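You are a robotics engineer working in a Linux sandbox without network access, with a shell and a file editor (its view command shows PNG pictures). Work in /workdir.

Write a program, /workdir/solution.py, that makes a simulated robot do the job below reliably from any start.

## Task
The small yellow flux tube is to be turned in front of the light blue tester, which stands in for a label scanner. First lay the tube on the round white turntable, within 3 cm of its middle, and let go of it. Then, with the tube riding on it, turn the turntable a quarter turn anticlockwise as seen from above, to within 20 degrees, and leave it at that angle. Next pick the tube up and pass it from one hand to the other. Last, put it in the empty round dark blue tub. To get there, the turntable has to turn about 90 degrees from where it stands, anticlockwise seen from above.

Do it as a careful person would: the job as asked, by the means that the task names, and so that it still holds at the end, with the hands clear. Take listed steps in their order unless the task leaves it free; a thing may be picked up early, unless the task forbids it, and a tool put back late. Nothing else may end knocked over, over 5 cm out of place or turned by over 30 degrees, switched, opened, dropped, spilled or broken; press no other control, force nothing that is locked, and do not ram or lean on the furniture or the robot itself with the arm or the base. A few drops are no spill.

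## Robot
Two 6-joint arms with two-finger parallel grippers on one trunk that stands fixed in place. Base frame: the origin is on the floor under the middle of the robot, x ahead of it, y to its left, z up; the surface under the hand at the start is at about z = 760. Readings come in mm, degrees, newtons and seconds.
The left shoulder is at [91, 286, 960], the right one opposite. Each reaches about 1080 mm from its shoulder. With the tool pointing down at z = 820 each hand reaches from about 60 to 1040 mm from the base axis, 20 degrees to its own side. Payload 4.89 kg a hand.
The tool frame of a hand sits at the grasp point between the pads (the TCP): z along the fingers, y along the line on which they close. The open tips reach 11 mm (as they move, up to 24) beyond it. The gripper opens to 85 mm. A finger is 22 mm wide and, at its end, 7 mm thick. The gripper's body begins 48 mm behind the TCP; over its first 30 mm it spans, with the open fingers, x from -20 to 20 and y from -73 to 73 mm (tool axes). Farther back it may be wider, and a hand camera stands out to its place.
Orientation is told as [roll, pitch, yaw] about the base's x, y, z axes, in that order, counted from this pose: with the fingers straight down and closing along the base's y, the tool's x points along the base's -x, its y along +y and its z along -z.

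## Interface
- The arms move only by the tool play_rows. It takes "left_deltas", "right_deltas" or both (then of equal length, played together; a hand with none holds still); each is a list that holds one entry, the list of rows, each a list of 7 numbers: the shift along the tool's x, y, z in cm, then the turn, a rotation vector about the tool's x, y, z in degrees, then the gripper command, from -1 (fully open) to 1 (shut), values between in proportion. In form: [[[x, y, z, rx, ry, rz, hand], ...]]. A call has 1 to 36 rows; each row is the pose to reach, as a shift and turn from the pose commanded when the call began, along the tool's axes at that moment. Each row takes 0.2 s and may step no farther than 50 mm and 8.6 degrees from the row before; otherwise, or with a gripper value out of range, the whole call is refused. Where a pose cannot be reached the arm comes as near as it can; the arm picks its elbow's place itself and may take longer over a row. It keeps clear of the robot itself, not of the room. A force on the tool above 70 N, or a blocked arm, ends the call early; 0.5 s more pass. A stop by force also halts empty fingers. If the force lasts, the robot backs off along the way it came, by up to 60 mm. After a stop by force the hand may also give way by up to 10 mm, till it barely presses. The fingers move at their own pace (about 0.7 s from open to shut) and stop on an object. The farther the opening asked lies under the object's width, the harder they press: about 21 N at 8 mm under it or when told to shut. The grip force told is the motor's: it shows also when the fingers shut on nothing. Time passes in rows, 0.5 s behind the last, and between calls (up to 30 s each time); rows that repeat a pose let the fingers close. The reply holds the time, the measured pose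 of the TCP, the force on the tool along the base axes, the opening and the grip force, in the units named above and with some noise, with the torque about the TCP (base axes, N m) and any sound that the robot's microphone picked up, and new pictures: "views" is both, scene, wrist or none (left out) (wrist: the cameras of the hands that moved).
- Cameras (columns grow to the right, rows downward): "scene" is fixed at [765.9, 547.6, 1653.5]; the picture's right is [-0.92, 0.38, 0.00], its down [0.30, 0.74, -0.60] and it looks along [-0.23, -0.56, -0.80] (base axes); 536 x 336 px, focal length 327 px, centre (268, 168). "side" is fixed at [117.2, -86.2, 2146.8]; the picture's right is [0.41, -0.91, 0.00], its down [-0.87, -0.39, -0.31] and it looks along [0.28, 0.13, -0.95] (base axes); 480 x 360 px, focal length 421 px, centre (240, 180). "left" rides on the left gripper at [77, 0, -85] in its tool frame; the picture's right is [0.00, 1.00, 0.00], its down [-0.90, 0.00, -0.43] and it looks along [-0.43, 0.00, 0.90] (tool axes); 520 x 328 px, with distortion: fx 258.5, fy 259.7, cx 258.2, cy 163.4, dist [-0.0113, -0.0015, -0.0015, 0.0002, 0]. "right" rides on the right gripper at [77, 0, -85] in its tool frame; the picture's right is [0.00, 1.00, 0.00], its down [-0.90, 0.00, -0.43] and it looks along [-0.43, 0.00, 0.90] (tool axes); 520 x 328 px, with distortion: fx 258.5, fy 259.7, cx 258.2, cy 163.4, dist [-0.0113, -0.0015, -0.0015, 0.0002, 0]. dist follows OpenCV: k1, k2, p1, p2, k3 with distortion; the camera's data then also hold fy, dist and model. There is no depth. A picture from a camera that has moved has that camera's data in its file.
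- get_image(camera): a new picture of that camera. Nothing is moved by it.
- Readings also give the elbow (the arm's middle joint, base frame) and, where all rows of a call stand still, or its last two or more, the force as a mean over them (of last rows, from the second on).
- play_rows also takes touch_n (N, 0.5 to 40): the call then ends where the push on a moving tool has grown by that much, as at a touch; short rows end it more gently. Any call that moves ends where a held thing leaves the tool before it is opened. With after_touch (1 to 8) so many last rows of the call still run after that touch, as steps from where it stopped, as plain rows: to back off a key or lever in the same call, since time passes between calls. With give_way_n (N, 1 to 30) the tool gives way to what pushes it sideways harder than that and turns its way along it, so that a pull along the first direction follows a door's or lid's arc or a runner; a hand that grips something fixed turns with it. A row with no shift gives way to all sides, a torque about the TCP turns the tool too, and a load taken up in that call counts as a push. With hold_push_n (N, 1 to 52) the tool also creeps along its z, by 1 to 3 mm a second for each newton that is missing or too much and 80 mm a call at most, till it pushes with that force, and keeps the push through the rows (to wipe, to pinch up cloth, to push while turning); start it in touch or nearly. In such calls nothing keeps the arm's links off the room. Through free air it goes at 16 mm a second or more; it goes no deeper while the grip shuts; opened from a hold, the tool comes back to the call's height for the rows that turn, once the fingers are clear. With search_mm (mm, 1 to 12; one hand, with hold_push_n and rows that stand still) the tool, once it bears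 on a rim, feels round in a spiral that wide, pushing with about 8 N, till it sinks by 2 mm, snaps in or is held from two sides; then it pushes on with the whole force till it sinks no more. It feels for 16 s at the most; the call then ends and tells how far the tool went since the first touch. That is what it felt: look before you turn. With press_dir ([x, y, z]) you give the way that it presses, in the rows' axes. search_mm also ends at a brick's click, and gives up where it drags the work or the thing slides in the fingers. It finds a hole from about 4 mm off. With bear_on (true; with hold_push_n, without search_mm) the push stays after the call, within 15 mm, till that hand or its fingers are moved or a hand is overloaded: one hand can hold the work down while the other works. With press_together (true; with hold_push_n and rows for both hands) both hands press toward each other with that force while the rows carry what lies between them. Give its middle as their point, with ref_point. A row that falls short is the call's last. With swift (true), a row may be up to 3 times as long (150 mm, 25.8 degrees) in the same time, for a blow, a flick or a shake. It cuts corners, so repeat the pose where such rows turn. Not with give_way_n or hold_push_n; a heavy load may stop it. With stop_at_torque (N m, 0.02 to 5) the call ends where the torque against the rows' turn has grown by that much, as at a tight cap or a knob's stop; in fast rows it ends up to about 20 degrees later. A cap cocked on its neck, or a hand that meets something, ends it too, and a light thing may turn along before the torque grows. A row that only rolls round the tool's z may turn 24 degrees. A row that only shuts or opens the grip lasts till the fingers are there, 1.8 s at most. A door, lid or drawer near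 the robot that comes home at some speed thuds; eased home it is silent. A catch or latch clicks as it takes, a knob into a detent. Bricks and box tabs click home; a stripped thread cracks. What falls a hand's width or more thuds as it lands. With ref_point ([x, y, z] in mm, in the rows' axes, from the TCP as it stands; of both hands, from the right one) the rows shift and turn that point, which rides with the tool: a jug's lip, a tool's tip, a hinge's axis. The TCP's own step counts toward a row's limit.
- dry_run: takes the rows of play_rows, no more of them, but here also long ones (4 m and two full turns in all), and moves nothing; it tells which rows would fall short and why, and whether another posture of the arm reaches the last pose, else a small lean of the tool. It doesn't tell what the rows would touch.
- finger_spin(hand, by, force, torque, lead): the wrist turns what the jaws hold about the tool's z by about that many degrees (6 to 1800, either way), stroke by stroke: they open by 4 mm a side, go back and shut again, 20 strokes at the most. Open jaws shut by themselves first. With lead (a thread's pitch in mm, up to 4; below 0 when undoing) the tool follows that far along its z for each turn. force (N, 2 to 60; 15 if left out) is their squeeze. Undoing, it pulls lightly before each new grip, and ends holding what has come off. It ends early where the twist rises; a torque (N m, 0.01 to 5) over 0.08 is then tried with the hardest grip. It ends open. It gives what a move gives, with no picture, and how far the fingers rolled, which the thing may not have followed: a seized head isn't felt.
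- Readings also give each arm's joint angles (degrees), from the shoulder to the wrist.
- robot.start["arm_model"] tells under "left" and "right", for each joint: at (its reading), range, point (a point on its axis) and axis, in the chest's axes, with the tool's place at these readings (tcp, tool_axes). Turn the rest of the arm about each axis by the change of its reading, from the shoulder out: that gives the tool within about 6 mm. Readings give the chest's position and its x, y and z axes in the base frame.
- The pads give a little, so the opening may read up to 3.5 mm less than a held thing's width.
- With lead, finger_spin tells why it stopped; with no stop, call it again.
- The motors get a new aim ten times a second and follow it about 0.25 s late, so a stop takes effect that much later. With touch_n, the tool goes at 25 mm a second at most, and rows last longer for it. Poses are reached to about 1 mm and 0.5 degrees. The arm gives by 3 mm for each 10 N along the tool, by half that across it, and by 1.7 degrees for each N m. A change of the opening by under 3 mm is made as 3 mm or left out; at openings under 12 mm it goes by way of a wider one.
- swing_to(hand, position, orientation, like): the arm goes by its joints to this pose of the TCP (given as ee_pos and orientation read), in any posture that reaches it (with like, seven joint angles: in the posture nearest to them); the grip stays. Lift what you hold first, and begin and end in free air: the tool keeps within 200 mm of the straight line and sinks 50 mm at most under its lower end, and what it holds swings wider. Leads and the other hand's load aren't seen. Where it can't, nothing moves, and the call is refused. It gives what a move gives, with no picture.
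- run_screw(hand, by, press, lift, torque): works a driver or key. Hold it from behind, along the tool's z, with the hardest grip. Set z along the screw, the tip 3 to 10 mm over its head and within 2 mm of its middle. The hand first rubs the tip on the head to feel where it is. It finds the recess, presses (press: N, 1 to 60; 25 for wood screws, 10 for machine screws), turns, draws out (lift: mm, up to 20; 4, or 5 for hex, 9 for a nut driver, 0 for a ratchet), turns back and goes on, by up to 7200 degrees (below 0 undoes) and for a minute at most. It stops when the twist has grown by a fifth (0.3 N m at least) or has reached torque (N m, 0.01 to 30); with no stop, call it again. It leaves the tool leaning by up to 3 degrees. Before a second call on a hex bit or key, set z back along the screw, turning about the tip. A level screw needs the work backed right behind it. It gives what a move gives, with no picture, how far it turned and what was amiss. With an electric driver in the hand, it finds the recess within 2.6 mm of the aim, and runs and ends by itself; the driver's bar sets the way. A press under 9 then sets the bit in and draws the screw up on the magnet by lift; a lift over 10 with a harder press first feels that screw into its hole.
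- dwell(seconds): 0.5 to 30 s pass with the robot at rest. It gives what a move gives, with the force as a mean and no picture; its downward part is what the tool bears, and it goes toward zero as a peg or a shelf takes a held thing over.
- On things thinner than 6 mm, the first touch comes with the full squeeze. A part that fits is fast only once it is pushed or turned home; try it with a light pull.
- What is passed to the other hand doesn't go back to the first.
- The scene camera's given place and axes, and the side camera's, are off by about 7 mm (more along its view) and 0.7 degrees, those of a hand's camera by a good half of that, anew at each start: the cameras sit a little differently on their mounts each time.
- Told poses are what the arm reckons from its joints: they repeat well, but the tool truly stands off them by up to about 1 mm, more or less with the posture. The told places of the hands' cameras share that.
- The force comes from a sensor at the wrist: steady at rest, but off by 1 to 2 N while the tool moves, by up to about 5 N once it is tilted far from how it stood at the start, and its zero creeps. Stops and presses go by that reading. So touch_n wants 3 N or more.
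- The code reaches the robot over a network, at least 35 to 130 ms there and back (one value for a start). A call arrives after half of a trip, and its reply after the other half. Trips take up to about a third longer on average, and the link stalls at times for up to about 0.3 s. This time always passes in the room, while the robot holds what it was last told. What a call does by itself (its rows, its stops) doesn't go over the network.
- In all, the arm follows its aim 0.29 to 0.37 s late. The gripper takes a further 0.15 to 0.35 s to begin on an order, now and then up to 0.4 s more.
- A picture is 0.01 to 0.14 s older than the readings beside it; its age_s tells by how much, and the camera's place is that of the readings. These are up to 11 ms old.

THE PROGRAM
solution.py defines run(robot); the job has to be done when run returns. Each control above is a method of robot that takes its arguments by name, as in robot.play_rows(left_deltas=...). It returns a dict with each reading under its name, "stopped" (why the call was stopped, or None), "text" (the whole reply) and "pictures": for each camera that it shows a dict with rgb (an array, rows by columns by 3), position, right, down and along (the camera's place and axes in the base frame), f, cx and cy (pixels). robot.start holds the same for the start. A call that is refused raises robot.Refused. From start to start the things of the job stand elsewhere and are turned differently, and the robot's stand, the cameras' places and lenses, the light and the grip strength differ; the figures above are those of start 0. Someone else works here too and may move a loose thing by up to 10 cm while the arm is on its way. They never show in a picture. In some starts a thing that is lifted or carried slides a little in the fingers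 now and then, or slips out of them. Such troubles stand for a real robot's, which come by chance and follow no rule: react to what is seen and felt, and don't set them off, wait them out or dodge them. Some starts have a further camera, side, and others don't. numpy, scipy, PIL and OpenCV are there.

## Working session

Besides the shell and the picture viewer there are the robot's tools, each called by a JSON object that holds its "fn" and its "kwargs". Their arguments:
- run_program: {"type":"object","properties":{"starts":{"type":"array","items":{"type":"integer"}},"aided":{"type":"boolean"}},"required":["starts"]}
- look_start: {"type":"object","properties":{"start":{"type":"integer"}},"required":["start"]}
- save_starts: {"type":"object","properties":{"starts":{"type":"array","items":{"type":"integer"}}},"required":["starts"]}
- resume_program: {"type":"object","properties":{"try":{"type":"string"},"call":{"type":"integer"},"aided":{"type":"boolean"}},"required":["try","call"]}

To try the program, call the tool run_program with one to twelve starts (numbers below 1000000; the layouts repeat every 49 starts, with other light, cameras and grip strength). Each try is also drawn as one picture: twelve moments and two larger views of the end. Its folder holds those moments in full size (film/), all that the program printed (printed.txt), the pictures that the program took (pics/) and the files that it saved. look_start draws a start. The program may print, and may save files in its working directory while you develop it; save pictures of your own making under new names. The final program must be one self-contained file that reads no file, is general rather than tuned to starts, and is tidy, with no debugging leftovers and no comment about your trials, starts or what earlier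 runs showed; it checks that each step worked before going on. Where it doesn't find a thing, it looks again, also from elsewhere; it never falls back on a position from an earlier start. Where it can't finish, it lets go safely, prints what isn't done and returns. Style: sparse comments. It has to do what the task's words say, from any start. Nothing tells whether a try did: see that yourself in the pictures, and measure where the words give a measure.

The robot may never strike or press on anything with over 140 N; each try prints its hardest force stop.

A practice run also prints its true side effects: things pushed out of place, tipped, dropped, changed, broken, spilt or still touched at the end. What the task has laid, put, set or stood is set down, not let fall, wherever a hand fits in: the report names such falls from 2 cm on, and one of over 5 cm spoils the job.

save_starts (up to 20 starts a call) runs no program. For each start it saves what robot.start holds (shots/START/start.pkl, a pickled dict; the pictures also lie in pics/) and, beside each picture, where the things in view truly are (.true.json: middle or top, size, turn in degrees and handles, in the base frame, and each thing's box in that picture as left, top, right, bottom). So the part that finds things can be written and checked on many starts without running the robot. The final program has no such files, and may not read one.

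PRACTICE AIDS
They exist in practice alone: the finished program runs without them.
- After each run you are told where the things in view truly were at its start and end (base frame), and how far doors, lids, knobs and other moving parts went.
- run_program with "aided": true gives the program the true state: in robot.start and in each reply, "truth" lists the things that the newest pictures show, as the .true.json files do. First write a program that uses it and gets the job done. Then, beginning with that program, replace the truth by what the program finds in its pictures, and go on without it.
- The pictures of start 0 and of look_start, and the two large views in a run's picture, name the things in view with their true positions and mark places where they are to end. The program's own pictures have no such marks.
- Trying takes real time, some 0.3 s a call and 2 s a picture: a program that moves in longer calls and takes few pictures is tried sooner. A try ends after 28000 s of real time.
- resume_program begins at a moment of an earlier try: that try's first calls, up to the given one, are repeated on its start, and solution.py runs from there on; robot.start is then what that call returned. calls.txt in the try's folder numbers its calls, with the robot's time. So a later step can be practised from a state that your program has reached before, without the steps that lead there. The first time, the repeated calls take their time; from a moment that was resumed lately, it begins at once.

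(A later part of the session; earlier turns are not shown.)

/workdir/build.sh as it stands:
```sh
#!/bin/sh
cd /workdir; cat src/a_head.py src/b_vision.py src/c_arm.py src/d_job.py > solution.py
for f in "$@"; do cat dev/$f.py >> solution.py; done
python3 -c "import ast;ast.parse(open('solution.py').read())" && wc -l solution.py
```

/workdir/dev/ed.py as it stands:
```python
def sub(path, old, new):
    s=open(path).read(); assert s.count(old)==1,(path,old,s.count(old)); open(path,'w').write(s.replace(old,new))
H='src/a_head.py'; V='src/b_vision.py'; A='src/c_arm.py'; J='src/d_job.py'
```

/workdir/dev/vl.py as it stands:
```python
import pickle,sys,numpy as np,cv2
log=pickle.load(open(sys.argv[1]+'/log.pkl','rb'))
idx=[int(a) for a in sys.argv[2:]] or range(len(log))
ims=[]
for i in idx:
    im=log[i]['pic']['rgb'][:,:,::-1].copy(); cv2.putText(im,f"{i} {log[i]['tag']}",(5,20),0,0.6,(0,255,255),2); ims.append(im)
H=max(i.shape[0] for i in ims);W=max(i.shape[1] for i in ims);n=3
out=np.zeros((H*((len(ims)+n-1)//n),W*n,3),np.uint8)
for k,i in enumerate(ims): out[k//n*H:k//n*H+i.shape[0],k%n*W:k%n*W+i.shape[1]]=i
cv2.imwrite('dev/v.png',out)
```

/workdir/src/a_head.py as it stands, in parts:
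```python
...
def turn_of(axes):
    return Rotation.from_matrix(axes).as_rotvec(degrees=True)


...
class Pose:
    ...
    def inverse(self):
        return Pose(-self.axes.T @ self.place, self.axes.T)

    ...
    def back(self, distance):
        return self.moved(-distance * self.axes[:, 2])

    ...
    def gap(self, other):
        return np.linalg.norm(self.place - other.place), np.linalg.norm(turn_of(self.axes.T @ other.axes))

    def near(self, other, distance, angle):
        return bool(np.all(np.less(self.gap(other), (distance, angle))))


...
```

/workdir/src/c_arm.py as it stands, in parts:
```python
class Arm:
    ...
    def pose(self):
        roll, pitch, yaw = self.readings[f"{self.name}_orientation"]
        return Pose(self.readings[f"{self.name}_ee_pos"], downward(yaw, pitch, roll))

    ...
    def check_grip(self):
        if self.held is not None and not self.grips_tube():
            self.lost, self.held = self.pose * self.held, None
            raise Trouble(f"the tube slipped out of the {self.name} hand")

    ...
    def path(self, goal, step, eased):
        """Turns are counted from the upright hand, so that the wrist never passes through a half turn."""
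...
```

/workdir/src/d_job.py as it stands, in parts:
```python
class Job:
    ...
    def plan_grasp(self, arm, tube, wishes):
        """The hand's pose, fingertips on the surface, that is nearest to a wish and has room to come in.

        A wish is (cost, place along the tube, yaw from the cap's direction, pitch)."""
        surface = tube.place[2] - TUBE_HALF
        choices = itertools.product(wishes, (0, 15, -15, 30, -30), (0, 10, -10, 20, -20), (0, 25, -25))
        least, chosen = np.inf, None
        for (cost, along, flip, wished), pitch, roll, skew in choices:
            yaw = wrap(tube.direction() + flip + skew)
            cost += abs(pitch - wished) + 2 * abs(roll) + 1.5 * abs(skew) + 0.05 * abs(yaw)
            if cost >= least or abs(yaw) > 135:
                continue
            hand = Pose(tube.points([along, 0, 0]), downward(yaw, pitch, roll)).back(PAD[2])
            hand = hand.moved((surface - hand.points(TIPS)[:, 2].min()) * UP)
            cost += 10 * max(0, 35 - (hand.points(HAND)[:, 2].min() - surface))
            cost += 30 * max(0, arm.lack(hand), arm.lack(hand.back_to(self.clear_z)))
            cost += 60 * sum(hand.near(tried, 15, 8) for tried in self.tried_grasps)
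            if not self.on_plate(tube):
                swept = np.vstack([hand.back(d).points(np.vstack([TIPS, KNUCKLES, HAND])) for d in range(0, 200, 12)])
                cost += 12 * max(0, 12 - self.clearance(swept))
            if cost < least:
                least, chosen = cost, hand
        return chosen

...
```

```bash
cd /workdir && python3 - <<'E'
import sys;sys.path.insert(0,'dev')
from ed import *
sub(J,'''            cost += 60 * sum(''','''            cost += 0 if arm.pose.near(hand.back(50), 20, 8) else 30
            cost += 70 * sum(''')
E
cat > dev/inject.py <<'E'


# ---- development: drop the tube on purpose ----
_PHASE = "PHASE"
_state = dict(done=False, job=None, rng=None)
_init = Job.__init__
def _init2(s, robot):
    _init(s, robot); _state.update(job=s, done=False, rng=np.random.default_rng(int(robot.start['pictures']['scene']['rgb'].sum()) + SEED))
Job.__init__ = _init2
_play = Arm.play
def _play2(s, poses, **o):
    job = _state['job']
    phase = 'tub' if s.name == 'right' else 'lay' if job.laid_direction is None else 'pass'
    far = np.linalg.norm((poses[-1].place - s.pose.place)[:2])
    turn = poses[-1].gap(s.pose)[1]
    if not _state['done'] and s.held is not None and phase == _PHASE and (far > 100 or turn > 15) and not o:
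        _state['done'] = True
        k = max(1, int(len(poses) * _state['rng'].uniform(0.15, 0.8)))
        rows = [np.r_[q.place / 10, turn_of(q.axes), 1 if i < k - 2 else 0.1].tolist() for i, q in enumerate(s.pose.inverse() * p for p in poses[:k] + [poses[k - 1]] * 4)]
        s.readings.update(s.robot.play_rows(**{f"{s.name}_deltas": [rows]}))
        s.readings.update(s.robot.play_rows(**{f"{s.name}_deltas": [[[0, 0, 0, 0, 0, 0, 1]] * 6]}))
        print("INJECTED drop at", s.pose.place.round())
        s.check_grip()
    return _play(s, poses, **o)
Arm.play = _play2
E
cat > inj.sh <<'E'
#!/bin/sh
cd /workdir; sed "s/\"PHASE\"/\"$1\"/; s/SEED/${2:-0}/" dev/inject.py > dev/inject_now.py; ./build.sh trace inject_now
E
chmod +x inj.sh; ./inj.sh tub
```

```text
864 solution.py
```

{"fn": "run_program", "kwargs": {"starts": [1,2,3,4,5,6], "aided": true}}

```text
start 1: the program ran to its end; ended at 60 s after 25 calls; force stops 0; side effects: none; picture: runs/015_start1/film.png
truly, at the start (base frame, mm): yellow flux tube middle [826.0, 260.0, 767.0], turned -45.0 degrees; turntable plate top [757.0, 92.0, 912.0], turned -135.0 degrees; turntable middle [757.0, 92.0, 906.0], turned to 0.0 degrees (shut 0.0, open 360.0); dark blue tub middle [439.0, -104.0, 803.0], turned 28.0 degrees; red test probe middle [467.0, -254.0, 769.0], turned 135.0 degrees; turntable base middle [757.0, 92.0, 895.0], turned -135.0 degrees; earth lead middle [764.0, -217.0, 766.0]; probe lead middle [648.0, -374.0, 764.0]; unwound stator core middle [757.0, 92.0, 825.0], turned -135.0 degrees; coil tester test key middle [871.0, -119.0, 796.0], slid to -0.0 (shut 0.0, open 2.0); test voltage dial middle [757.0, -439.0, 820.0], turned to 0.0 degrees (shut 0.0, open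 100.0)
truly, at the end (base frame, mm): yellow flux tube middle [846.0, 172.0, 767.0], turned -54.0 degrees; turntable plate top [757.0, 92.0, 912.0], turned -135.0 degrees; turntable middle [757.0, 92.0, 906.0], turned to 0.0 degrees (shut 0.0, open 360.0); dark blue tub middle [439.0, -104.0, 803.0], turned 28.0 degrees; phase insulation paper middle [979.0, 207.0, 760.0], its own corners [[979.0, 238.0, 760.0], [952.0, 227.0, 760.0], [978.0, 173.0, 760.0], [999.0, 205.0, 760.0]], 100% lying open; unwound stator core middle [757.0, 92.0, 825.0], turned -135.0 degrees; phase insulation paper middle [972.0, 142.0, 760.0], its own corners [[979.0, 163.0, 760.0], [945.0, 122.0, 760.0], [945.0, 122.0, 760.0], [1002.0, 132.0, 760.0]], 100% lying open; turntable base middle [757.0, 92.0, 895.0], turned -135.0 degrees; phase insulation paper middle [1003.0, 243.0, 760.0], its own corners [[998.0, 272.0, 760.0], [982.0, 221.0, 761.0], [1006.0, 218.0, 760.0], [1023.0, 244.0, 761.0]], 100% lying open; phase insulation paper middle [1043.0, 259.0, 760.0], its own corners [[1067.0, 283.0, 760.0], [1013.0, 267.0, 760.0], [1037.0, 240.0, 760.0], [1071.0, 252.0, 760.0]], 100% lying open; phase insulation paper middle [1080.0, 289.0, 760.0], its own corners [[1095.0, 316.0, 760.0], [1052.0, 284.0, 760.0], [1084.0, 270.0, 760.0], [1104.0, 295.0, 760.0]], 100% lying open; phase insulation paper middle [1082.0, 324.0, 761.0], its own corners [[1078.0, 345.0, 760.0], [1062.0, 320.0, 760.0], [1067.0, 297.0, 761.0], [1111.0, 326.0, 761.0]], 100% lying open; coil tester power key middle [905.0, -85.0, 796.0], slid to -0.0 (shut 0.0, open 2.0); coil tester test key middle [871.0, -119.0, 796.0], slid to -0.0 (shut 0.0, open 2.0); red test probe middle [467.0, -254.0, 769.0], turned 135.0 degrees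; coil tester middle [1004.0, -127.0, 828.0], turned -135.0 degrees
truly, parts that move: turntable turns from 0 (shut) to 360 (open) degrees: 0 at the start, 0 to 0 on the way, 0 at the end; coil tester test key slides from 0 (shut) to 2 (open) mm: -0 at the start, -0 to -0 on the way, -0 at the end; test voltage dial turns from 0 (shut) to 100 (open) degrees: 0 at the start, 0 to 0 on the way, 0 at the end; coil tester power key slides from 0 (shut) to 2 (open) mm: -0 at the start, -0 to -0 on the way, -0 at the end
Trying again: the left hand missed the tube.
Traceback (most recent call last):
  File "solution.py", line 837, in run
    try: _run(spy)
         ~~~~^^^^^
  File "solution.py", line 773, in run
    job.persist(steps[0][1])
    ~~~~~~~~~~~^^^^^^^^^^^^^
  File "solution.py", line 753, in persist
    return step()
  File "solution.py", line 631, in lay
    self.pick(arm, wishes)
    ~~~~~~~~~^^^^^^^^^^^^^
  File "solution.py", line 585, in pick
    grasp = self.approach(arm, wishes)
  File "solution.py", line 799, in w
    r = fn(*a, **k)
  File "solution.py", line 574, in approach
    seen = best(self.lying_tubes(arm.look()), 0.7)
  File "solution.py", line 812, in best
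    found = list(found); r = _best(found, least)
  File "solution.py", line 467, in lying_tubes
    yield from (f for f in tubes_in(view, self.plate.place[2]) if self.on_plate(f[0]))
  File "solution.py", line 467, in <genexpr>
    yield from (f for f in tubes_in(view, self.plate.place[2]) if self.on_plate(f[0]))
                           ~~~~~~~~^^^^^^^^^^^^^^^^^^^^^^^^^^^
  File "solution.py", line 256, in tubes_in
    yield max((fit_tube(view, g, [10, 10, 8, 8, 2, 15]) for g in guesses), key=lambda f: f[1])
          ~~~^^^^^^^^^^^^^^^^^^^^^^^^^^^^^^^^^^^^^^^^^^^^^^^^^^^^^^^^^^^^^^^^^^^^^^^^^^^^^^^^^
  File "solution.py", line 256, in <genexpr>
    yield max((fit_tube(view, g, [10, 10, 8, 8, 2, 15]) for g in guesses), key=lambda f: f[1])
               ~~~~~~~~^^^^^^^^^^^^^^^^^^^^^^^^^^^^^^^^
  File "solution.py", line 238, in fit_tube
    pose, (body, cap) = fit(view, (BODY, CAP), tube_masks(view, guess), guess, np.array(leeway), (7, 4, 2, 1))
                        ~~~^^^^^^^^^^^^^^^^^^^^^^^^^^^^^^^^^^^^^^^^^^^^^^^^^^^^^^^^^^^^^^^^^^^^^^^^^^^^^^^^^^^
  File "solution.py", line 216, in fit
    local, pixels, normals, free = outline(view, pose_of(d), part, [p for p in parts if p is not part])
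                                   ~~~~~~~^^^^^^^^^^^^^^^^^^^^^^^^^^^^^^^^^^^^^^^^^^^^^^^^^^^^^^^^^^^^^
  File "solution.py", line 187, in outline
    side = sides[np.searchsorted(run, at, side="right") - 1]
           ~~~~~^^^^^^^^^^^^^^^^^^^^^^^^^^^^^^^^^^^^^^^^^^^^
IndexError: index 1 is out of bounds for axis 0 with size 1

start 2: the program ran to its end; ended at 482 s after 195 calls; force stops 0; side effects: none; picture: runs/015_start2/film.png
truly, at the start (base frame, mm): yellow flux tube middle [857.0, 320.0, 767.0], turned -45.0 degrees; turntable plate top [792.0, 57.0, 912.0], turned -135.0 degrees; turntable middle [792.0, 57.0, 906.0], turned to 0.0 degrees (shut 0.0, open 360.0); dark blue tub middle [401.0, -159.0, 803.0], turned -148.0 degrees; red test probe middle [503.0, -290.0, 769.0], turned 135.0 degrees; unwound stator core middle [792.0, 57.0, 825.0], turned -135.0 degrees; earth lead middle [800.0, -252.0, 766.0]
truly, at the end (base frame, mm): yellow flux tube middle [420.0, -110.0, 765.0], turned -28.0 degrees; turntable plate top [792.0, 57.0, 912.0], turned -48.0 degrees; turntable middle [792.0, 57.0, 906.0], turned to 87.3 degrees (shut 0.0, open 360.0); dark blue tub middle [398.0, -164.0, 803.0], turned -149.0 degrees; red test probe middle [503.0, -290.0, 769.0], turned 135.0 degrees; probe lead middle [683.0, -409.0, 764.0]
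truly, parts that move: turntable turns from 0 (shut) to 360 (open) degrees: 0 at the start, -0.1 to 87.3 on the way, 87.3 at the end; coil tester power key slides from 0 (shut) to 2 (open) mm: -0 at the start, -0 to -0 on the way, -0 at the end; coil tester test key slides from 0 (shut) to 2 (open) mm: -0 at the start, -0 to -0 on the way, -0 at the end
INJECTED drop at [ 441. -140.  992.]
Trying again: the tube slipped out of the right hand.
Trying again: the right hand missed the tube.
Trying again: the right hand missed the tube.
Trying again: the right hand missed the tube.
Trying again: the right hand missed the tube.
Trying again: the tube isn't seen at one place.
Trying again: the right hand missed the tube.
Not done: put the tube in the tub (the right hand missed the tube).

start 3: the program ran to its end; ended at 200 s after 92 calls; force stops 0; side effects: none; picture: runs/015_start3/film.png
truly, at the start (base frame, mm): yellow flux tube middle [729.0, 360.0, 767.0], turned -45.0 degrees; turntable plate top [721.0, 127.0, 912.0], turned -135.0 degrees; turntable middle [721.0, 127.0, 906.0], turned to 0.0 degrees (shut 0.0, open 360.0); dark blue tub middle [352.0, -96.0, 803.0], turned 141.0 degrees; unwound stator core middle [721.0, 127.0, 825.0], turned -135.0 degrees; earth lead middle [729.0, -182.0, 766.0]; red test probe middle [432.0, -219.0, 769.0], turned 135.0 degrees; coil tester test key middle [836.0, -83.0, 796.0], slid to -0.0 (shut 0.0, open 2.0); coil tester power key middle [869.0, -49.0, 796.0], slid to -0.0 (shut 0.0, open 2.0)
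truly, at the end (base frame, mm): yellow flux tube middle [358.0, -95.0, 771.0], turned 178.0 degrees; turntable plate top [721.0, 127.0, 912.0], turned -48.0 degrees; turntable middle [721.0, 127.0, 906.0], turned to 87.0 degrees (shut 0.0, open 360.0); dark blue tub middle [352.0, -96.0, 803.0], turned 141.0 degrees; red test probe middle [432.0, -219.0, 769.0], turned 135.0 degrees; probe lead middle [612.0, -339.0, 764.0]; turntable base middle [721.0, 127.0, 895.0], turned -135.0 degrees; test voltage dial middle [721.0, -403.0, 820.0], turned to 0.0 degrees (shut 0.0, open 100.0); earth lead middle [729.0, -182.0, 766.0]; unwound stator core middle [721.0, 127.0, 825.0], turned -135.0 degrees; high voltage key middle [767.0, -371.0, 797.0], slid to -0.0 (shut 0.0, open 2.0)
truly, parts that move: turntable turns from 0 (shut) to 360 (open) degrees: 0 at the start, 0 to 87 on the way, 87 at the end; coil tester test key slides from 0 (shut) to 2 (open) mm: -0 at the start, -0 to -0 on the way, -0 at the end; coil tester power key slides from 0 (shut) to 2 (open) mm: -0 at the start, -0 to -0 on the way, -0 at the end; test voltage dial turns from 0 (shut) to 100 (open) degrees: 0 at the start, 0 to 0 on the way, 0 at the end; high voltage key slides from 0 (shut) to 2 (open) mm: -0 at the start, -0 to -0 on the way, -0 at the end
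INJECTED drop at [397. -85. 991.]
Trying again: the tube slipped out of the right hand.
Done: the turntable was turned by 87 degrees and the tube is in the tub.

start 4: the program ran to its end; ended at 248 s after 117 calls; force stops 0; side effects: none; picture: runs/015_start4/film.png
truly, at the start (base frame, mm): yellow flux tube middle [810.0, 375.0, 767.0], turned -45.0 degrees; turntable plate top [757.0, 92.0, 912.0], turned -135.0 degrees; turntable middle [757.0, 92.0, 906.0], turned to 0.0 degrees (shut 0.0, open 360.0); dark blue tub middle [424.0, -92.0, 803.0], turned 146.0 degrees; turntable base middle [757.0, 92.0, 895.0], turned -135.0 degrees; red test probe middle [467.0, -254.0, 769.0], turned 135.0 degrees; unwound stator core middle [757.0, 92.0, 825.0], turned -135.0 degrees
truly, at the end (base frame, mm): yellow flux tube middle [426.0, -97.0, 769.0], turned -171.0 degrees; turntable plate top [757.0, 92.0, 912.0], turned -50.0 degrees; turntable middle [757.0, 92.0, 906.0], turned to 85.4 degrees (shut 0.0, open 360.0); dark blue tub middle [424.0, -92.0, 803.0], turned 146.0 degrees; red test probe middle [467.0, -254.0, 769.0], turned 135.0 degrees; probe lead middle [648.0, -374.0, 764.0]; turntable base middle [757.0, 92.0, 895.0], turned -135.0 degrees; earth lead middle [764.0, -217.0, 766.0]; test voltage dial middle [757.0, -439.0, 820.0], turned to 0.0 degrees (shut 0.0, open 100.0)
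truly, parts that move: turntable turns from 0 (shut) to 360 (open) degrees: 0 at the start, -0.1 to 85.4 on the way, 85.4 at the end; test voltage dial turns from 0 (shut) to 100 (open) degrees: 0 at the start, 0 to 0 on the way, 0 at the end; coil tester power key slides from 0 (shut) to 2 (open) mm: -0 at the start, -0 to -0 on the way, -0 at the end; coil tester test key slides from 0 (shut) to 2 (open) mm: -0 at the start, -0 to -0 on the way, -0 at the end; insulation tester power key slides from 0 (shut) to 2 (open) mm: -0 at the start, -0 to -0 on the way, -0 at the end; high voltage key slides from 0 (shut) to 2 (open) mm: -0 at the start, -0 to -0 on the way, -0 at the end
INJECTED drop at [512. -51. 994.]
Trying again: the tube slipped out of the right hand.
Trying again: the right hand missed the tube.
Trying again: the right hand missed the tube.
Done: the turntable was turned by 85 degrees and the tube is in the tub.

start 5: the program ran to its end; ended at 327 s after 159 calls; force stops 0; side effects: none; picture: runs/015_start5/film.png
truly, at the start (base frame, mm): yellow flux tube middle [793.0, 395.0, 767.0], turned -45.0 degrees; turntable plate top [721.0, 127.0, 912.0], turned -135.0 degrees; turntable middle [721.0, 127.0, 906.0], turned to 0.0 degrees (shut 0.0, open 360.0); dark blue tub middle [329.0, -63.0, 803.0], turned -77.0 degrees; turntable base middle [721.0, 127.0, 895.0], turned -135.0 degrees; unwound stator core middle [721.0, 127.0, 825.0], turned -135.0 degrees; red test probe middle [432.0, -219.0, 769.0], turned 135.0 degrees
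truly, at the end (base frame, mm): yellow flux tube middle [584.0, -41.0, 769.0], turned -139.0 degrees; turntable plate top [721.0, 127.0, 912.0], turned -46.0 degrees; turntable middle [721.0, 127.0, 906.0], turned to 88.8 degrees (shut 0.0, open 360.0); dark blue tub middle [329.0, -63.0, 803.0], turned -77.0 degrees; red test probe middle [432.0, -219.0, 769.0], turned 135.0 degrees; probe lead middle [612.0, -339.0, 764.0]; turntable base middle [721.0, 127.0, 895.0], turned -135.0 degrees; test voltage dial middle [721.0, -403.0, 820.0], turned to 0.0 degrees (shut 0.0, open 100.0); earth lead middle [729.0, -182.0, 766.0]; unwound stator core middle [721.0, 127.0, 825.0], turned -135.0 degrees; high voltage key middle [767.0, -371.0, 797.0], slid to -0.0 (shut 0.0, open 2.0)
truly, parts that move: turntable turns from 0 (shut) to 360 (open) degrees: 0 at the start, 0 to 88.9 on the way, 88.8 at the end; test voltage dial turns from 0 (shut) to 100 (open) degrees: 0 at the start, 0 to 0 on the way, 0 at the end; high voltage key slides from 0 (shut) to 2 (open) mm: -0 at the start, -0 to -0 on the way, -0 at the end; coil tester power key slides from 0 (shut) to 2 (open) mm: -0 at the start, -0 to -0 on the way, -0 at the end; coil tester test key slides from 0 (shut) to 2 (open) mm: -0 at the start, -0 to -0 on the way, -0 at the end; insulation tester power key slides from 0 (shut) to 2 (open) mm: -0 at the start, -0 to -0 on the way, -0 at the end
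INJECTED drop at [ 651.   68. 1004.]
Trying again: the tube slipped out of the right hand.
Trying again: the right hand missed the tube.
Trying again: the right hand missed the tube.
Trying again: the right hand missed the tube.
Trying again: the right hand missed the tube.
Trying again: the tube slipped out of the right hand.
Trying again: the right hand missed the tube.
Not done: put the tube in the tub (the tube slipped out of the right hand).

start 6: the program ran to its end; ended at 164 s after 76 calls; force stops 0; side effects: flux tube was dropped, not set down; picture: runs/015_start6/film.png
truly, at the start (base frame, mm): yellow flux tube middle [733.0, 337.0, 767.0], turned -45.0 degrees; turntable plate top [757.0, 92.0, 912.0], turned -135.0 degrees; turntable middle [757.0, 92.0, 906.0], turned to 0.0 degrees (shut 0.0, open 360.0); dark blue tub middle [360.0, -63.0, 803.0], turned 116.0 degrees
truly, at the end (base frame, mm): yellow flux tube middle [667.0, 31.0, 767.0], turned -32.0 degrees; turntable plate top [757.0, 92.0, 912.0], turned -49.0 degrees; turntable middle [757.0, 92.0, 906.0], turned to 85.5 degrees (shut 0.0, open 360.0); dark blue tub middle [360.0, -63.0, 803.0], turned 116.0 degrees; unwound stator core middle [757.0, 92.0, 825.0], turned -135.0 degrees; coil tester test key middle [871.0, -119.0, 796.0], slid to -0.0 (shut 0.0, open 2.0); earth lead middle [764.0, -217.0, 766.0]; coil tester power key middle [905.0, -85.0, 796.0], slid to -0.0 (shut 0.0, open 2.0); red test probe middle [467.0, -254.0, 769.0], turned 135.0 degrees; phase insulation paper middle [972.0, 142.0, 760.0], its own corners [[979.0, 163.0, 760.0], [945.0, 122.0, 760.0], [945.0, 122.0, 760.0], [1002.0, 132.0, 760.0]], 100% lying open; phase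 insulation paper middle [979.0, 207.0, 760.0], its own corners [[979.0, 238.0, 760.0], [952.0, 227.0, 760.0], [978.0, 173.0, 760.0], [999.0, 205.0, 760.0]], 100% lying open; coil tester middle [1004.0, -127.0, 828.0], turned -135.0 degrees; probe lead middle [648.0, -374.0, 764.0]; phase insulation paper middle [1003.0, 243.0, 760.0], its own corners [[998.0, 272.0, 760.0], [982.0, 221.0, 761.0], [1006.0, 218.0, 760.0], [1023.0, 244.0, 761.0]], 100% lying open
truly, parts that move: turntable turns from 0 (shut) to 360 (open) degrees: 0 at the start, -0.2 to 85.5 on the way, 85.5 at the end; test voltage dial turns from 0 (shut) to 100 (open) degrees: 0 at the start, 0 to 0 on the way, 0 at the end; coil tester power key slides from 0 (shut) to 2 (open) mm: -0 at the start, -0 to -0 on the way, -0 at the end; coil tester test key slides from 0 (shut) to 2 (open) mm: -0 at the start, -0 to -0 on the way, -0 at the end; insulation tester power key slides from 0 (shut) to 2 (open) mm: -0 at the start, -0 to -0 on the way, -0 at the end; high voltage key slides from 0 (shut) to 2 (open) mm: -0 at the start, -0 to -0 on the way, -0 at the end
INJECTED drop at [ 612.   10. 1001.]
Trying again: the tube slipped out of the right hand.
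Trying again: something is in the way to the tube.
Traceback (most recent call last):
  File "solution.py", line 837, in run
    try: _run(spy)
         ~~~~^^^^^
  File "solution.py", line 773, in run
    job.persist(steps[0][1])
    ~~~~~~~~~~~^^^^^^^^^^^^^
  File "solution.py", line 753, in persist
    return step()
  File "solution.py", line 723, in put_in_tub
    self.pick(arm, wishes)
    ~~~~~~~~~^^^^^^^^^^^^^
  File "solution.py", line 585, in pick
    grasp = self.approach(arm, wishes)
  File "solution.py", line 799, in w
    r = fn(*a, **k)
  File "solution.py", line 574, in approach
    seen = best(self.lying_tubes(arm.look()), 0.7)
  File "solution.py", line 812, in best
    found = list(found); r = _best(found, least)
  File "solution.py", line 467, in lying_tubes
    yield from (f for f in tubes_in(view, self.plate.place[2]) if self.on_plate(f[0]))
  File "solution.py", line 467, in <genexpr>
    yield from (f for f in tubes_in(view, self.plate.place[2]) if self.on_plate(f[0]))
                           ~~~~~~~~^^^^^^^^^^^^^^^^^^^^^^^^^^^
  File "solution.py", line 256, in tubes_in
    yield max((fit_tube(view, g, [10, 10, 8, 8, 2, 15]) for g in guesses), key=lambda f: f[1])
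          ~~~^^^^^^^^^^^^^^^^^^^^^^^^^^^^^^^^^^^^^^^^^^^^^^^^^^^^^^^^^^^^^^^^^^^^^^^^^^^^^^^^^
  File "solution.py", line 256, in <genexpr>
    yield max((fit_tube(view, g, [10, 10, 8, 8, 2, 15]) for g in guesses), key=lambda f: f[1])
               ~~~~~~~~^^^^^^^^^^^^^^^^^^^^^^^^^^^^^^^^
  File "solution.py", line 238, in fit_tube
    pose, (body, cap) = fit(view, (BODY, CAP), tube_masks(view, guess), guess, np.array(leeway), (7, 4, 2, 1))
                        ~~~^^^^^^^^^^^^^^^^^^^^^^^^^^^^^^^^^^^^^^^^^^^^^^^^^^^^^^^^^^^^^^^^^^^^^^^^^^^^^^^^^^^
  File "solution.py", line 216, in fit
    local, pixels, normals, free = outline(view, pose_of(d), part, [p for p in parts if p is not part])
                                   ~~~~~~~^^^^^^^^^^^^^^^^^^^^^^^^^^^^^^^^^^^^^^^^^^^^^^^^^^^^^^^^^^^^^
  File "solution.py", line 187, in outline
    side = sides[np.searchsorted(run, at, side="right") - 1]
           ~~~~~^^^^^^^^^^^^^^^^^^^^^^^^^^^^^^^^^^^^^^^^^^^^
IndexError: index 1 is out of bounds for axis 0 with size 1
```

```bash
cd /workdir && cut -c1-200 runs/015_start1/out.txt | sed -n 14,50p; python3 dev/vl.py runs/015_start1 3 4 5 6 7 8
```

```text
survey  -> None plate=P[760.3,95.5,916.4][0,0,0] tube=P[828.6,260.0,769.3][0,0,-44] tub=P[415.7,-88.1,757.6][0,0,0] turned=0.0 shift=[-1.6, 1.2, 0.0]
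move left P[784.2,303.5,1001.4][-180,15,136] -> None t=20.6 at[783.7, 303.8, 1001.2] op=40.2 g=0.0 F=[0.1, 0.4, -0.1] 
  [pic 3 call 9] left tube=[826.0, 260.0, 767.0],-45.0,0 able=[757.0, 92.0, 906.0],0.0,  tub=[439.0, -104.0, 803.0],28.0,0
  best [1.0] least 0.75 -> P[824.9,261.6,771.1][0,0,-45]
move left P[781.1,305.0,1001.4][180,15,135] -> None t=23.1 at[781.4, 304.2, 1000.9] op=40.2 g=0.1 F=[0.2, 0.7, -0.2] 
feel left P[812.6,273.8,836.1][180,15,135] 5 6 -> False t=30.9 at[812.1, 273.5, 836.7] op=40.2 g=0.0 F=[0.0, 0.6, 0.1] 
  [pic 4 call 12] left tube=[826.0, 260.0, 767.0],-45.0,0 able=[757.0, 92.0, 906.0],0.0,  tub=[439.0, -104.0, 803.0],28.0,0
  best [1.0] least 0.7 -> P[824.3,261.9,772.8][0,1,-45]
approach  left  -> P[821.1,265.0,789.5][180,15,135] plate=P[760.3,95.5,916.4][0,0,0] tube=P[824.3,261.9,772.8][0,1,-45] tub=P[415.7,-88.1,757.6][0,0,0] turned=0.0 shift=[-1.6, 1.2, 0.0]
feel left P[816.0,270.1,816.6][180,15,135] 5.00 6.00 -> False t=33.1 at[815.5, 270.1, 816.8] op=40.2 g=0.1 F=[0.2, 0.8, -0.3] 
feel left P[823.9,262.3,775.1][180,15,135] -> True t=37.4 at[822.0, 263.5, 785.0] op=40.2 g=0.0 F=[0.4, 0.7, 0.6] stopped in row 19 (left hand): the force on the tool changed by as much as was asked; 
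move left P[822.0,263.5,789.0][180,15,135] -> None t=38.7 at[822.1, 264.5, 788.8] op=40.2 g=0.1 F=[-0.1, 0.7, -0.4] 
grip left 0 -> None t=40.4 at[822.1, 264.4, 788.8] op=0.0 g=31.0 F=[0.0, 0.6, -0.3] 
grip left 40.00 -> None t=42.0 at[822.1, 264.4, 788.8] op=39.9 g=0.1 F=[-0.1, 0.6, -0.2] 
move left P[810.7,275.4,846.7][180,15,135] 20 -> None t=43.9 at[811.3, 275.0, 846.4] op=39.9 g=0.0 F=[0.3, 0.5, -0.5] 
move left P[780.8,304.5,1001.4][180,15,135] -> None t=45.9 at[780.9, 305.1, 1002.0] op=39.9 g=0.0 F=[0.3, 0.4, -0.6] 
move left P[852.4,290.2,1001.4][-170,0,135] -> None t=47.6 at[853.2, 289.8, 1001.0] op=39.9 g=0.1 F=[0.3, 0.6, 0.0] 
  [pic 5 call 21] left tube=[846.0, 172.0, 767.0],-54.0,3 able=[757.0, 92.0, 906.0],0.0,  tub=[439.0, -104.0, 803.0],28.0,0
  best [1.0] least 0.75 -> P[846.5,172.9,771.3][-1,0,-54]
move left P[866.0,308.4,1001.4][-170,30,101] -> None t=50.9 at[865.5, 309.0, 1001.8] op=39.9 g=0.0 F=[-0.1, 0.7, -0.8] 
feel left P[851.5,207.5,834.9][-170,30,101] 5 6 -> False t=60.4 at[851.8, 207.9, 834.4] op=39.9 g=0.1 F=[0.1, 1.2, -0.5] 
  [pic 6 call 25] left tube=[846.0, 172.0, 767.0],-54.0,3 able=[757.0, 92.0, 906.0],0.0,  tub=[439.0, -104.0, 803.0],28.0,0
approach  left  !! IndexError('index 1 is out of bounds for axis 0 with size 1')Traceback (most recent call last):
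  File "/workdir/dev/vl.py", line 6, in <module>
    im=log[i]['pic']['rgb'][:,:,::-1].copy(); cv2.putText(im,f"{i} {log[i]['tag']}",(5,20),0,0.6,(0,255,255),2); ims.append(im)
       ~~~^^^
IndexError: list index out of range
```

View /workdir/dev/v.png

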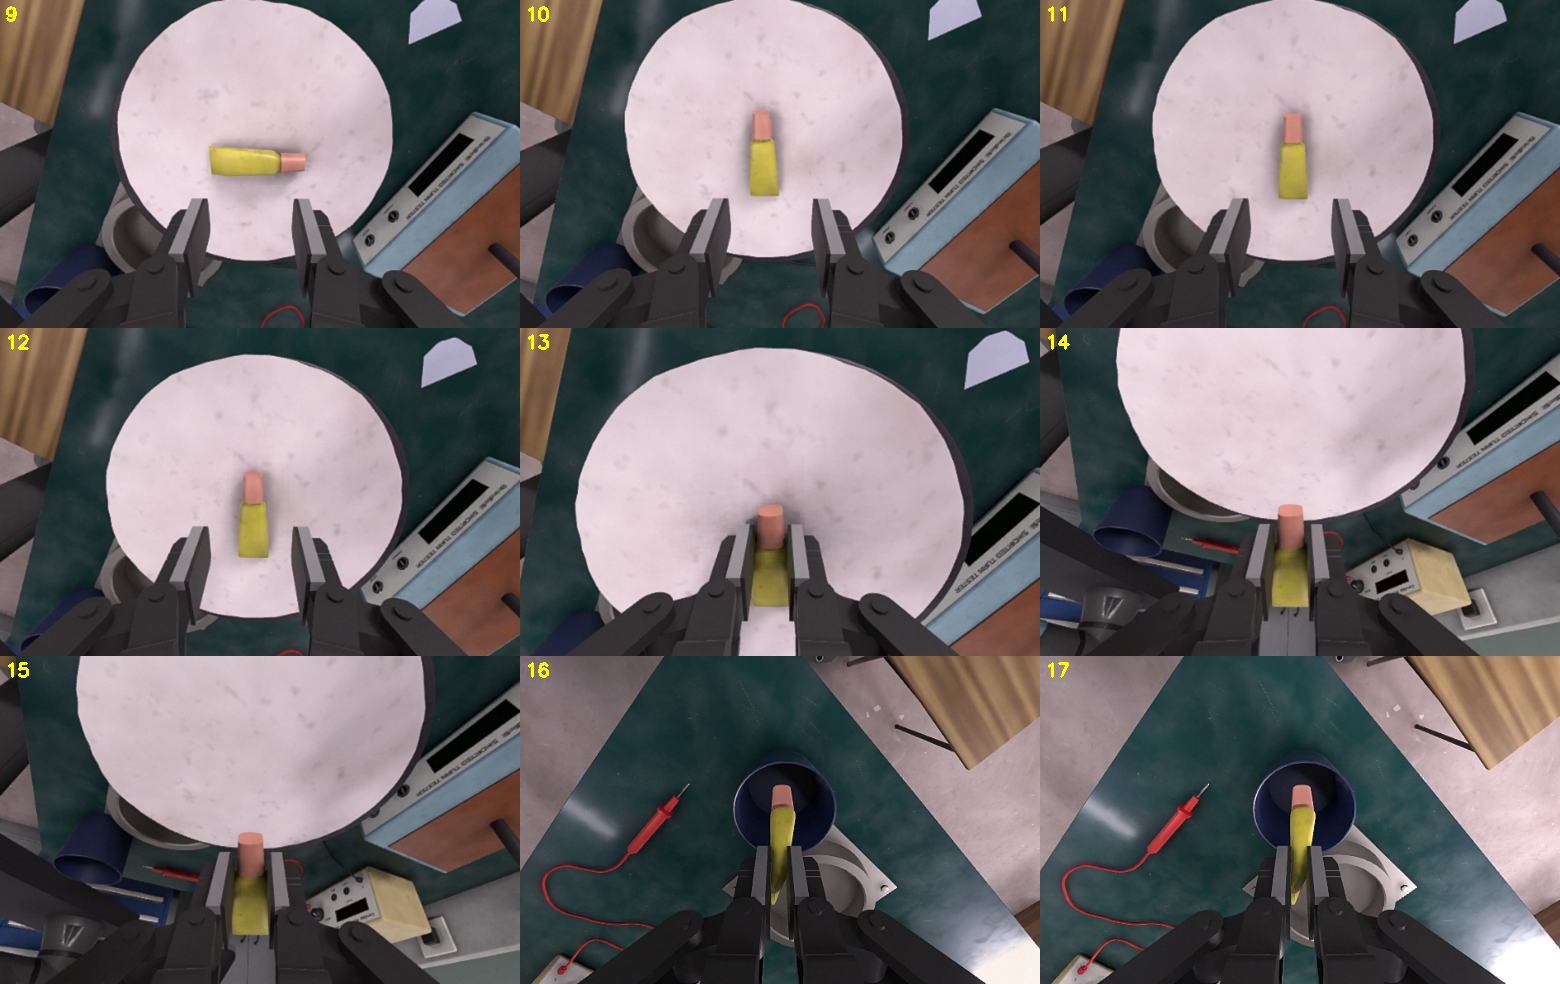

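```bash
cd /workdir && python3 dev/vl.py runs/015_start1 4 5 6; for s in 2 4 5 6; do echo == $s; awk '/slipped/{f=1} f' runs/015_start$s/out.txt | grep -E "pic|approach|-> True|grip right 0|see_held|STOP" | sed -E 's/able=.*//; s/plate=P[^ ]* //; s/tub=P.*//; s/stopped in row.*//' | cut -c1-150 | head -${N:-22}; done
```

```text
== 2
  [pic 15 call 61] right tube=[426.0, -97.0, 765.0],-59.0,169 
  [pic 16 call 63] right tube=[426.0, -97.0, 765.0],-59.0,169 
  [pic 17 call 67] right tube=[426.0, -97.0, 765.0],-59.0,169 
approach  right  -> P[418.4,-72.1,781.0][180,-30,-84] tube=P[427.1,-93.4,763.8][0,0,-59] 
feel right P[419.2,-79.6,768.1][180,-30,-84] -> True t=154.8 at[418.1, -70.5, 784.8] op=40.0 g=0.1 F=[-0.3, -0.1, 1.1] 
grip right 0 -> None t=157.9 at[418.6, -69.8, 789.3] op=0.0 g=30.8 F=[-0.5, -0.6, 3.3] 
  [pic 18 call 76] right tube=[422.0, -99.0, 765.0],-44.0,169 
  [pic 19 call 78] right tube=[422.0, -99.0, 765.0],-44.0,169 
  [pic 20 call 82] right tube=[422.0, -99.0, 765.0],-44.0,169 
approach  right  -> P[407.9,-77.5,780.8][180,-30,-68] tube=P[422.0,-95.7,763.6][-1,1,-43] 
feel right P[410.7,-84.5,767.8][180,-30,-68] -> True t=193.2 at[407.2, -75.7, 784.8] op=40.0 g=0.0 F=[-0.2, 0.6, 1.4] 
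grip right 0 -> None t=196.3 at[407.1, -75.3, 789.2] op=0.0 g=30.6 F=[-0.1, 0.3, 2.1] 
  [pic 21 call 91] right tube=[419.0, -105.0, 765.0],-36.0,169 
  [pic 22 call 93] right tube=[419.0, -105.0, 765.0],-36.0,169 
  [pic 23 call 97] right tube=[419.0, -105.0, 765.0],-36.0,169 
approach  right  -> P[407.6,-82.8,789.0][160,-30,-61] tube=P[418.4,-101.5,764.9][-5,0,-36] 
feel right P[406.5,-91.4,776.8][160,-30,-61] -> True t=232.0 at[408.2, -81.3, 790.9] op=40.0 g=0.1 F=[-0.5, -0.6, 1.4] 
grip right 0 -> None t=235.1 at[407.9, -81.2, 794.4] op=0.0 g=32.8 F=[-0.3, -0.5, 0.4] 
  [pic 24 call 106] right tube=[419.0, -105.0, 765.0],-36.0,169 
  [pic 25 call 108] right tube=[419.0, -105.0, 765.0],-36.0,169 
  [pic 26 call 112] right tube=[419.0, -105.0, 765.0],-36.0,169 
approach  right  -> P[404.9,-84.0,784.4][170,-30,-61] tube=P[418.4,-101.6,763.5][-4,0,-36] 
== 4
  [pic 16 call 65] right tube=[553.0, 87.0, 766.0],163.0,171 
  [pic 17 call 67] right tube=[553.0, 87.0, 766.0],163.0,171 
  [pic 18 call 70] right tube=[553.0, 87.0, 766.0],163.0,171 
approach  right  -> P[565.5,82.7,789.2][180,0,164] tube=P[551.1,86.9,774.6][2,3,164] 
feel right P[565.5,82.7,774.2][180,0,164] -> True t=160.8 at[565.0, 82.8, 786.4] op=40.2 g=0.0 F=[0.1, -0.7, 1.8] 
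grip right 0 -> None t=163.6 at[565.9, 83.7, 795.0] op=0.0 g=16.7 F=[-0.9, -1.6, 10.8] 
  [pic 19 call 79] right tube=[553.0, 93.0, 765.0],176.0,168 
  [pic 20 call 81] right tube=[553.0, 93.0, 765.0],176.0,168 
  [pic 21 call 84] right tube=[553.0, 93.0, 765.0],176.0,168 
approach  right  -> P[566.6,92.7,786.5][180,0,177] tube=P[551.6,93.5,771.9][4,2,177] 
feel right P[566.6,92.7,771.5][180,0,177] -> True t=190.4 at[567.3, 93.0, 786.4] op=40.2 g=0.1 F=[0.5, -0.3, 1.3] 
grip right 0 -> None t=193.4 at[567.5, 93.2, 794.6] op=0.0 g=21.9 F=[-0.6, -0.8, 9.5] 
  [pic 22 call 93] right tube=[553.0, 102.0, 765.0],-179.0,169 
  [pic 23 call 95] right tube=[553.0, 102.0, 765.0],-179.0,169 
  [pic 24 call 98] right tube=[553.0, 102.0, 765.0],-179.0,169 
approach  right  -> P[533.3,101.6,787.7][-180,15,-179] tube=P[551.7,101.9,771.0][1,1,-179] 
feel right P[537.2,101.6,773.3][-180,15,-179] -> True t=220.3 at[534.3, 101.5, 784.5] op=40.2 g=0.1 F=[0.4, -0.7, 1.7] 
grip right 0 -> None t=223.3 at[534.5, 101.6, 788.2] op=16.4 g=26.9 F=[0.2, -1.0, 1.1] 
  [pic 25 call 103] right tube=[553.0, 102.0, 765.0],-179.0,169 
see_held right P[-12.1,-0.0,21.1][-179,14,0] -> P[-12.7,0.6,22.2][-178,14,-2] 
  [pic 26 call 106] right tube=[427.0, -93.0, 963.0],-180.0,153 
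  [pic 27 call 107] right tube=[427.0, -93.0, 963.0],-180.0,153 
== 5
  [pic 15 call 61] right tube=[665.0, 90.0, 919.0],35.0,3 
  [pic 16 call 63] right tube=[728.0, 79.0, 919.0],24.0,3 
  [pic 17 call 66] right tube=[728.0, 79.0, 919.0],24.0,3 
  [pic 18 call 68] right tube=[728.0, 79.0, 919.0],24.0,3 
approach  right  -> P[706.1,74.7,935.9][-180,15,-157] tube=P[723.9,82.4,919.2][-1,0,23] 
feel right P[709.7,76.2,921.4][-180,15,-157] -> True t=150.2 at[705.8, 74.9, 936.7] op=39.9 g=0.1 F=[0.1, 0.9, 0.7] 
grip right 0 -> None t=153.5 at[705.1, 74.3, 943.2] op=0.0 g=32.0 F=[-0.5, 0.9, 4.0] 
  [pic 19 call 76] right tube=[725.0, 91.0, 919.0],6.0,3 
  [pic 20 call 78] right tube=[725.0, 91.0, 919.0],6.0,3 
  [pic 21 call 81] right tube=[725.0, 91.0, 919.0],6.0,3 
approach  right  -> P[702.6,93.7,936.5][-180,15,-174] tube=P[721.9,95.6,919.8][-1,0,6] 
feel right P[706.5,94.1,922.0][-180,15,-174] -> True t=175.8 at[702.7, 93.7, 936.5] op=39.9 g=0.0 F=[0.0, 1.3, 1.3] 
grip right 0 -> None t=178.8 at[702.4, 93.7, 943.4] op=0.0 g=33.4 F=[-0.6, 0.7, 5.1] 
  [pic 22 call 89] right tube=[726.0, 103.0, 919.0],-13.0,3 
  [pic 23 call 91] right tube=[726.0, 103.0, 919.0],-13.0,3 
  [pic 24 call 94] right tube=[726.0, 103.0, 919.0],-13.0,3 
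approach  right  -> P[704.7,112.5,937.3][180,15,167] tube=P[723.6,108.0,920.6][0,0,-13] 
feel right P[708.5,111.6,922.8][180,15,167] -> True t=200.4 at[704.7, 112.4, 936.5] op=39.9 g=0.1 F=[-0.2, 1.6, 1.0] 
grip right 0 -> None t=203.4 at[704.3, 112.4, 942.9] op=0.0 g=31.9 F=[-1.1, 0.8, 5.4] 
  [pic 25 call 102] right tube=[730.0, 115.0, 919.0],-32.0,3 
  [pic 26 call 104] right tube=[730.0, 115.0, 919.0],-32.0,3 
  [pic 27 call 107] right tube=[730.0, 115.0, 919.0],-32.0,3 
== 6
  [pic 15 call 61] right tube=[667.0, 31.0, 767.0],-32.0,3 
  [pic 16 call 63] right tube=[667.0, 31.0, 767.0],-32.0,3 
feel right P[613.7,44.5,828.0][170,30,147] 5 6 -> True t=143.8 at[613.0, 44.6, 829.7] op=40.0 g=0.0 F=[0.0, 1.0, 2.0] 
approach  right  !! Trouble('something is in the way to the tube')
  [pic 17 call 70] right tube=[667.0, 31.0, 767.0],-32.0,3 
  [pic 18 call 72] right tube=[667.0, 31.0, 767.0],-32.0,3 
  [pic 19 call 76] right tube=[667.0, 31.0, 767.0],-32.0,3 
approach  right  !! IndexError('index 1 is out of bounds for axis 0 with size 1')
```

View /workdir/dev/v.png

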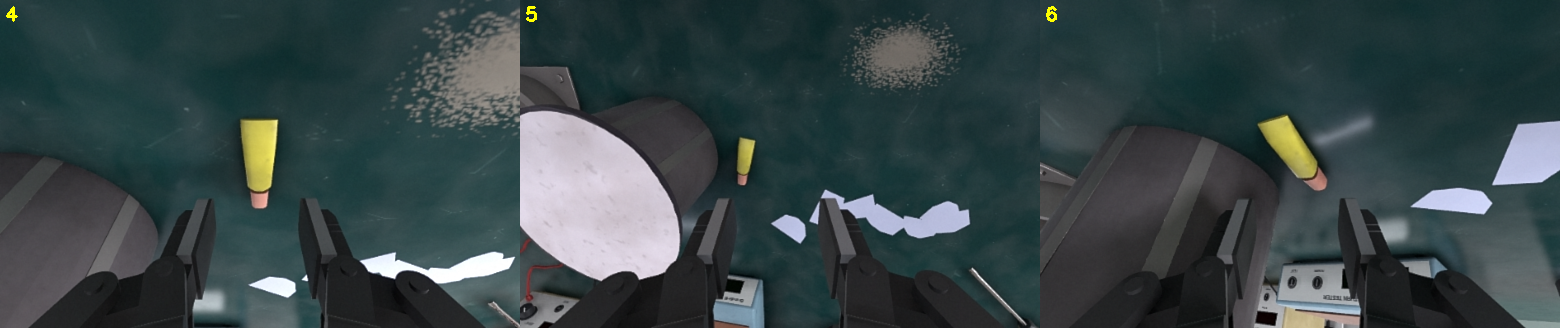

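```bash
cd /workdir && cat > dev/vm.py <<'E'
import pickle,sys,numpy as np,cv2
ims=[]
for a in sys.argv[1:]:
    r,i=a.split(':'); log=pickle.load(open(f'runs/{r}/log.pkl','rb'))
    im=log[int(i)]['pic']['rgb'][:,:,::-1].copy(); cv2.putText(im,a,(5,20),0,0.6,(0,255,255),2); ims.append(im)
H=max(i.shape[0] for i in ims);W=max(i.shape[1] for i in ims);n=3
out=np.zeros((H*((len(ims)+n-1)//n),W*n,3),np.uint8)
for k,i in enumerate(ims): out[k//n*H:k//n*H+i.shape[0],k%n*W:k%n*W+i.shape[1]]=i
cv2.imwrite('dev/v.png',out)
E
awk '/slipped/{f=1} f' runs/015_start5/out.txt | grep -E "pic|grip right 0|see_held|STOP" | sed -E 's/able=.*//; s/plate=P[^ ]* //; s/tub=P.*//; s/stopped in row.*//' | cut -c1-120 | tail -18; python3 dev/vm.py 015_start2:15 015_start2:17 015_start4:16 015_start4:18 015_start6:16 015_start5:-1
```

```text
  [pic 28 call 115] right tube=[735.0, 119.0, 919.0],-40.0,3 
  [pic 29 call 117] right tube=[735.0, 119.0, 919.0],-40.0,3 
  [pic 30 call 120] right tube=[735.0, 119.0, 919.0],-40.0,3 
grip right 0 -> None t=255.3 at[752.3, 105.6, 944.4] op=12.9 g=41.3 F=[0.4, -3.5, -1.2] 
  [pic 31 call 125] right tube=[739.0, 125.0, 919.0],-46.0,3 
see_held right P[6.8,-3.1,31.5][168,29,174] -> P[6.9,4.4,33.3][171,26,179] 
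  [call 127] STOP 
  [pic 32 call 131] right tube=[567.0, -18.0, 771.0],-160.0,3 
  [pic 33 call 133] right tube=[567.0, -18.0, 771.0],-160.0,3 
  [pic 34 call 136] right tube=[567.0, -18.0, 771.0],-160.0,3 
grip right 0 -> None t=290.2 at[585.4, -10.6, 796.6] op=0.0 g=31.4 F=[1.0, -1.9, 9.4] 
  [pic 35 call 145] right tube=[567.0, -22.0, 771.0],-155.0,3 
  [pic 36 call 147] right tube=[567.0, -22.0, 771.0],-155.0,3 
  [pic 37 call 150] right tube=[567.0, -22.0, 771.0],-155.0,3 
grip right 0 -> None t=320.3 at[581.0, -15.2, 790.5] op=20.1 g=41.9 F=[0.4, -0.5, -0.3] 
  [pic 38 call 155] right tube=[567.0, -22.0, 771.0],-154.0,0 
see_held right P[14.7,-0.1,21.2][-176,0,0] -> P[16.0,0.0,20.6][-177,-3,-1] 
  [call 156] STOP 
```

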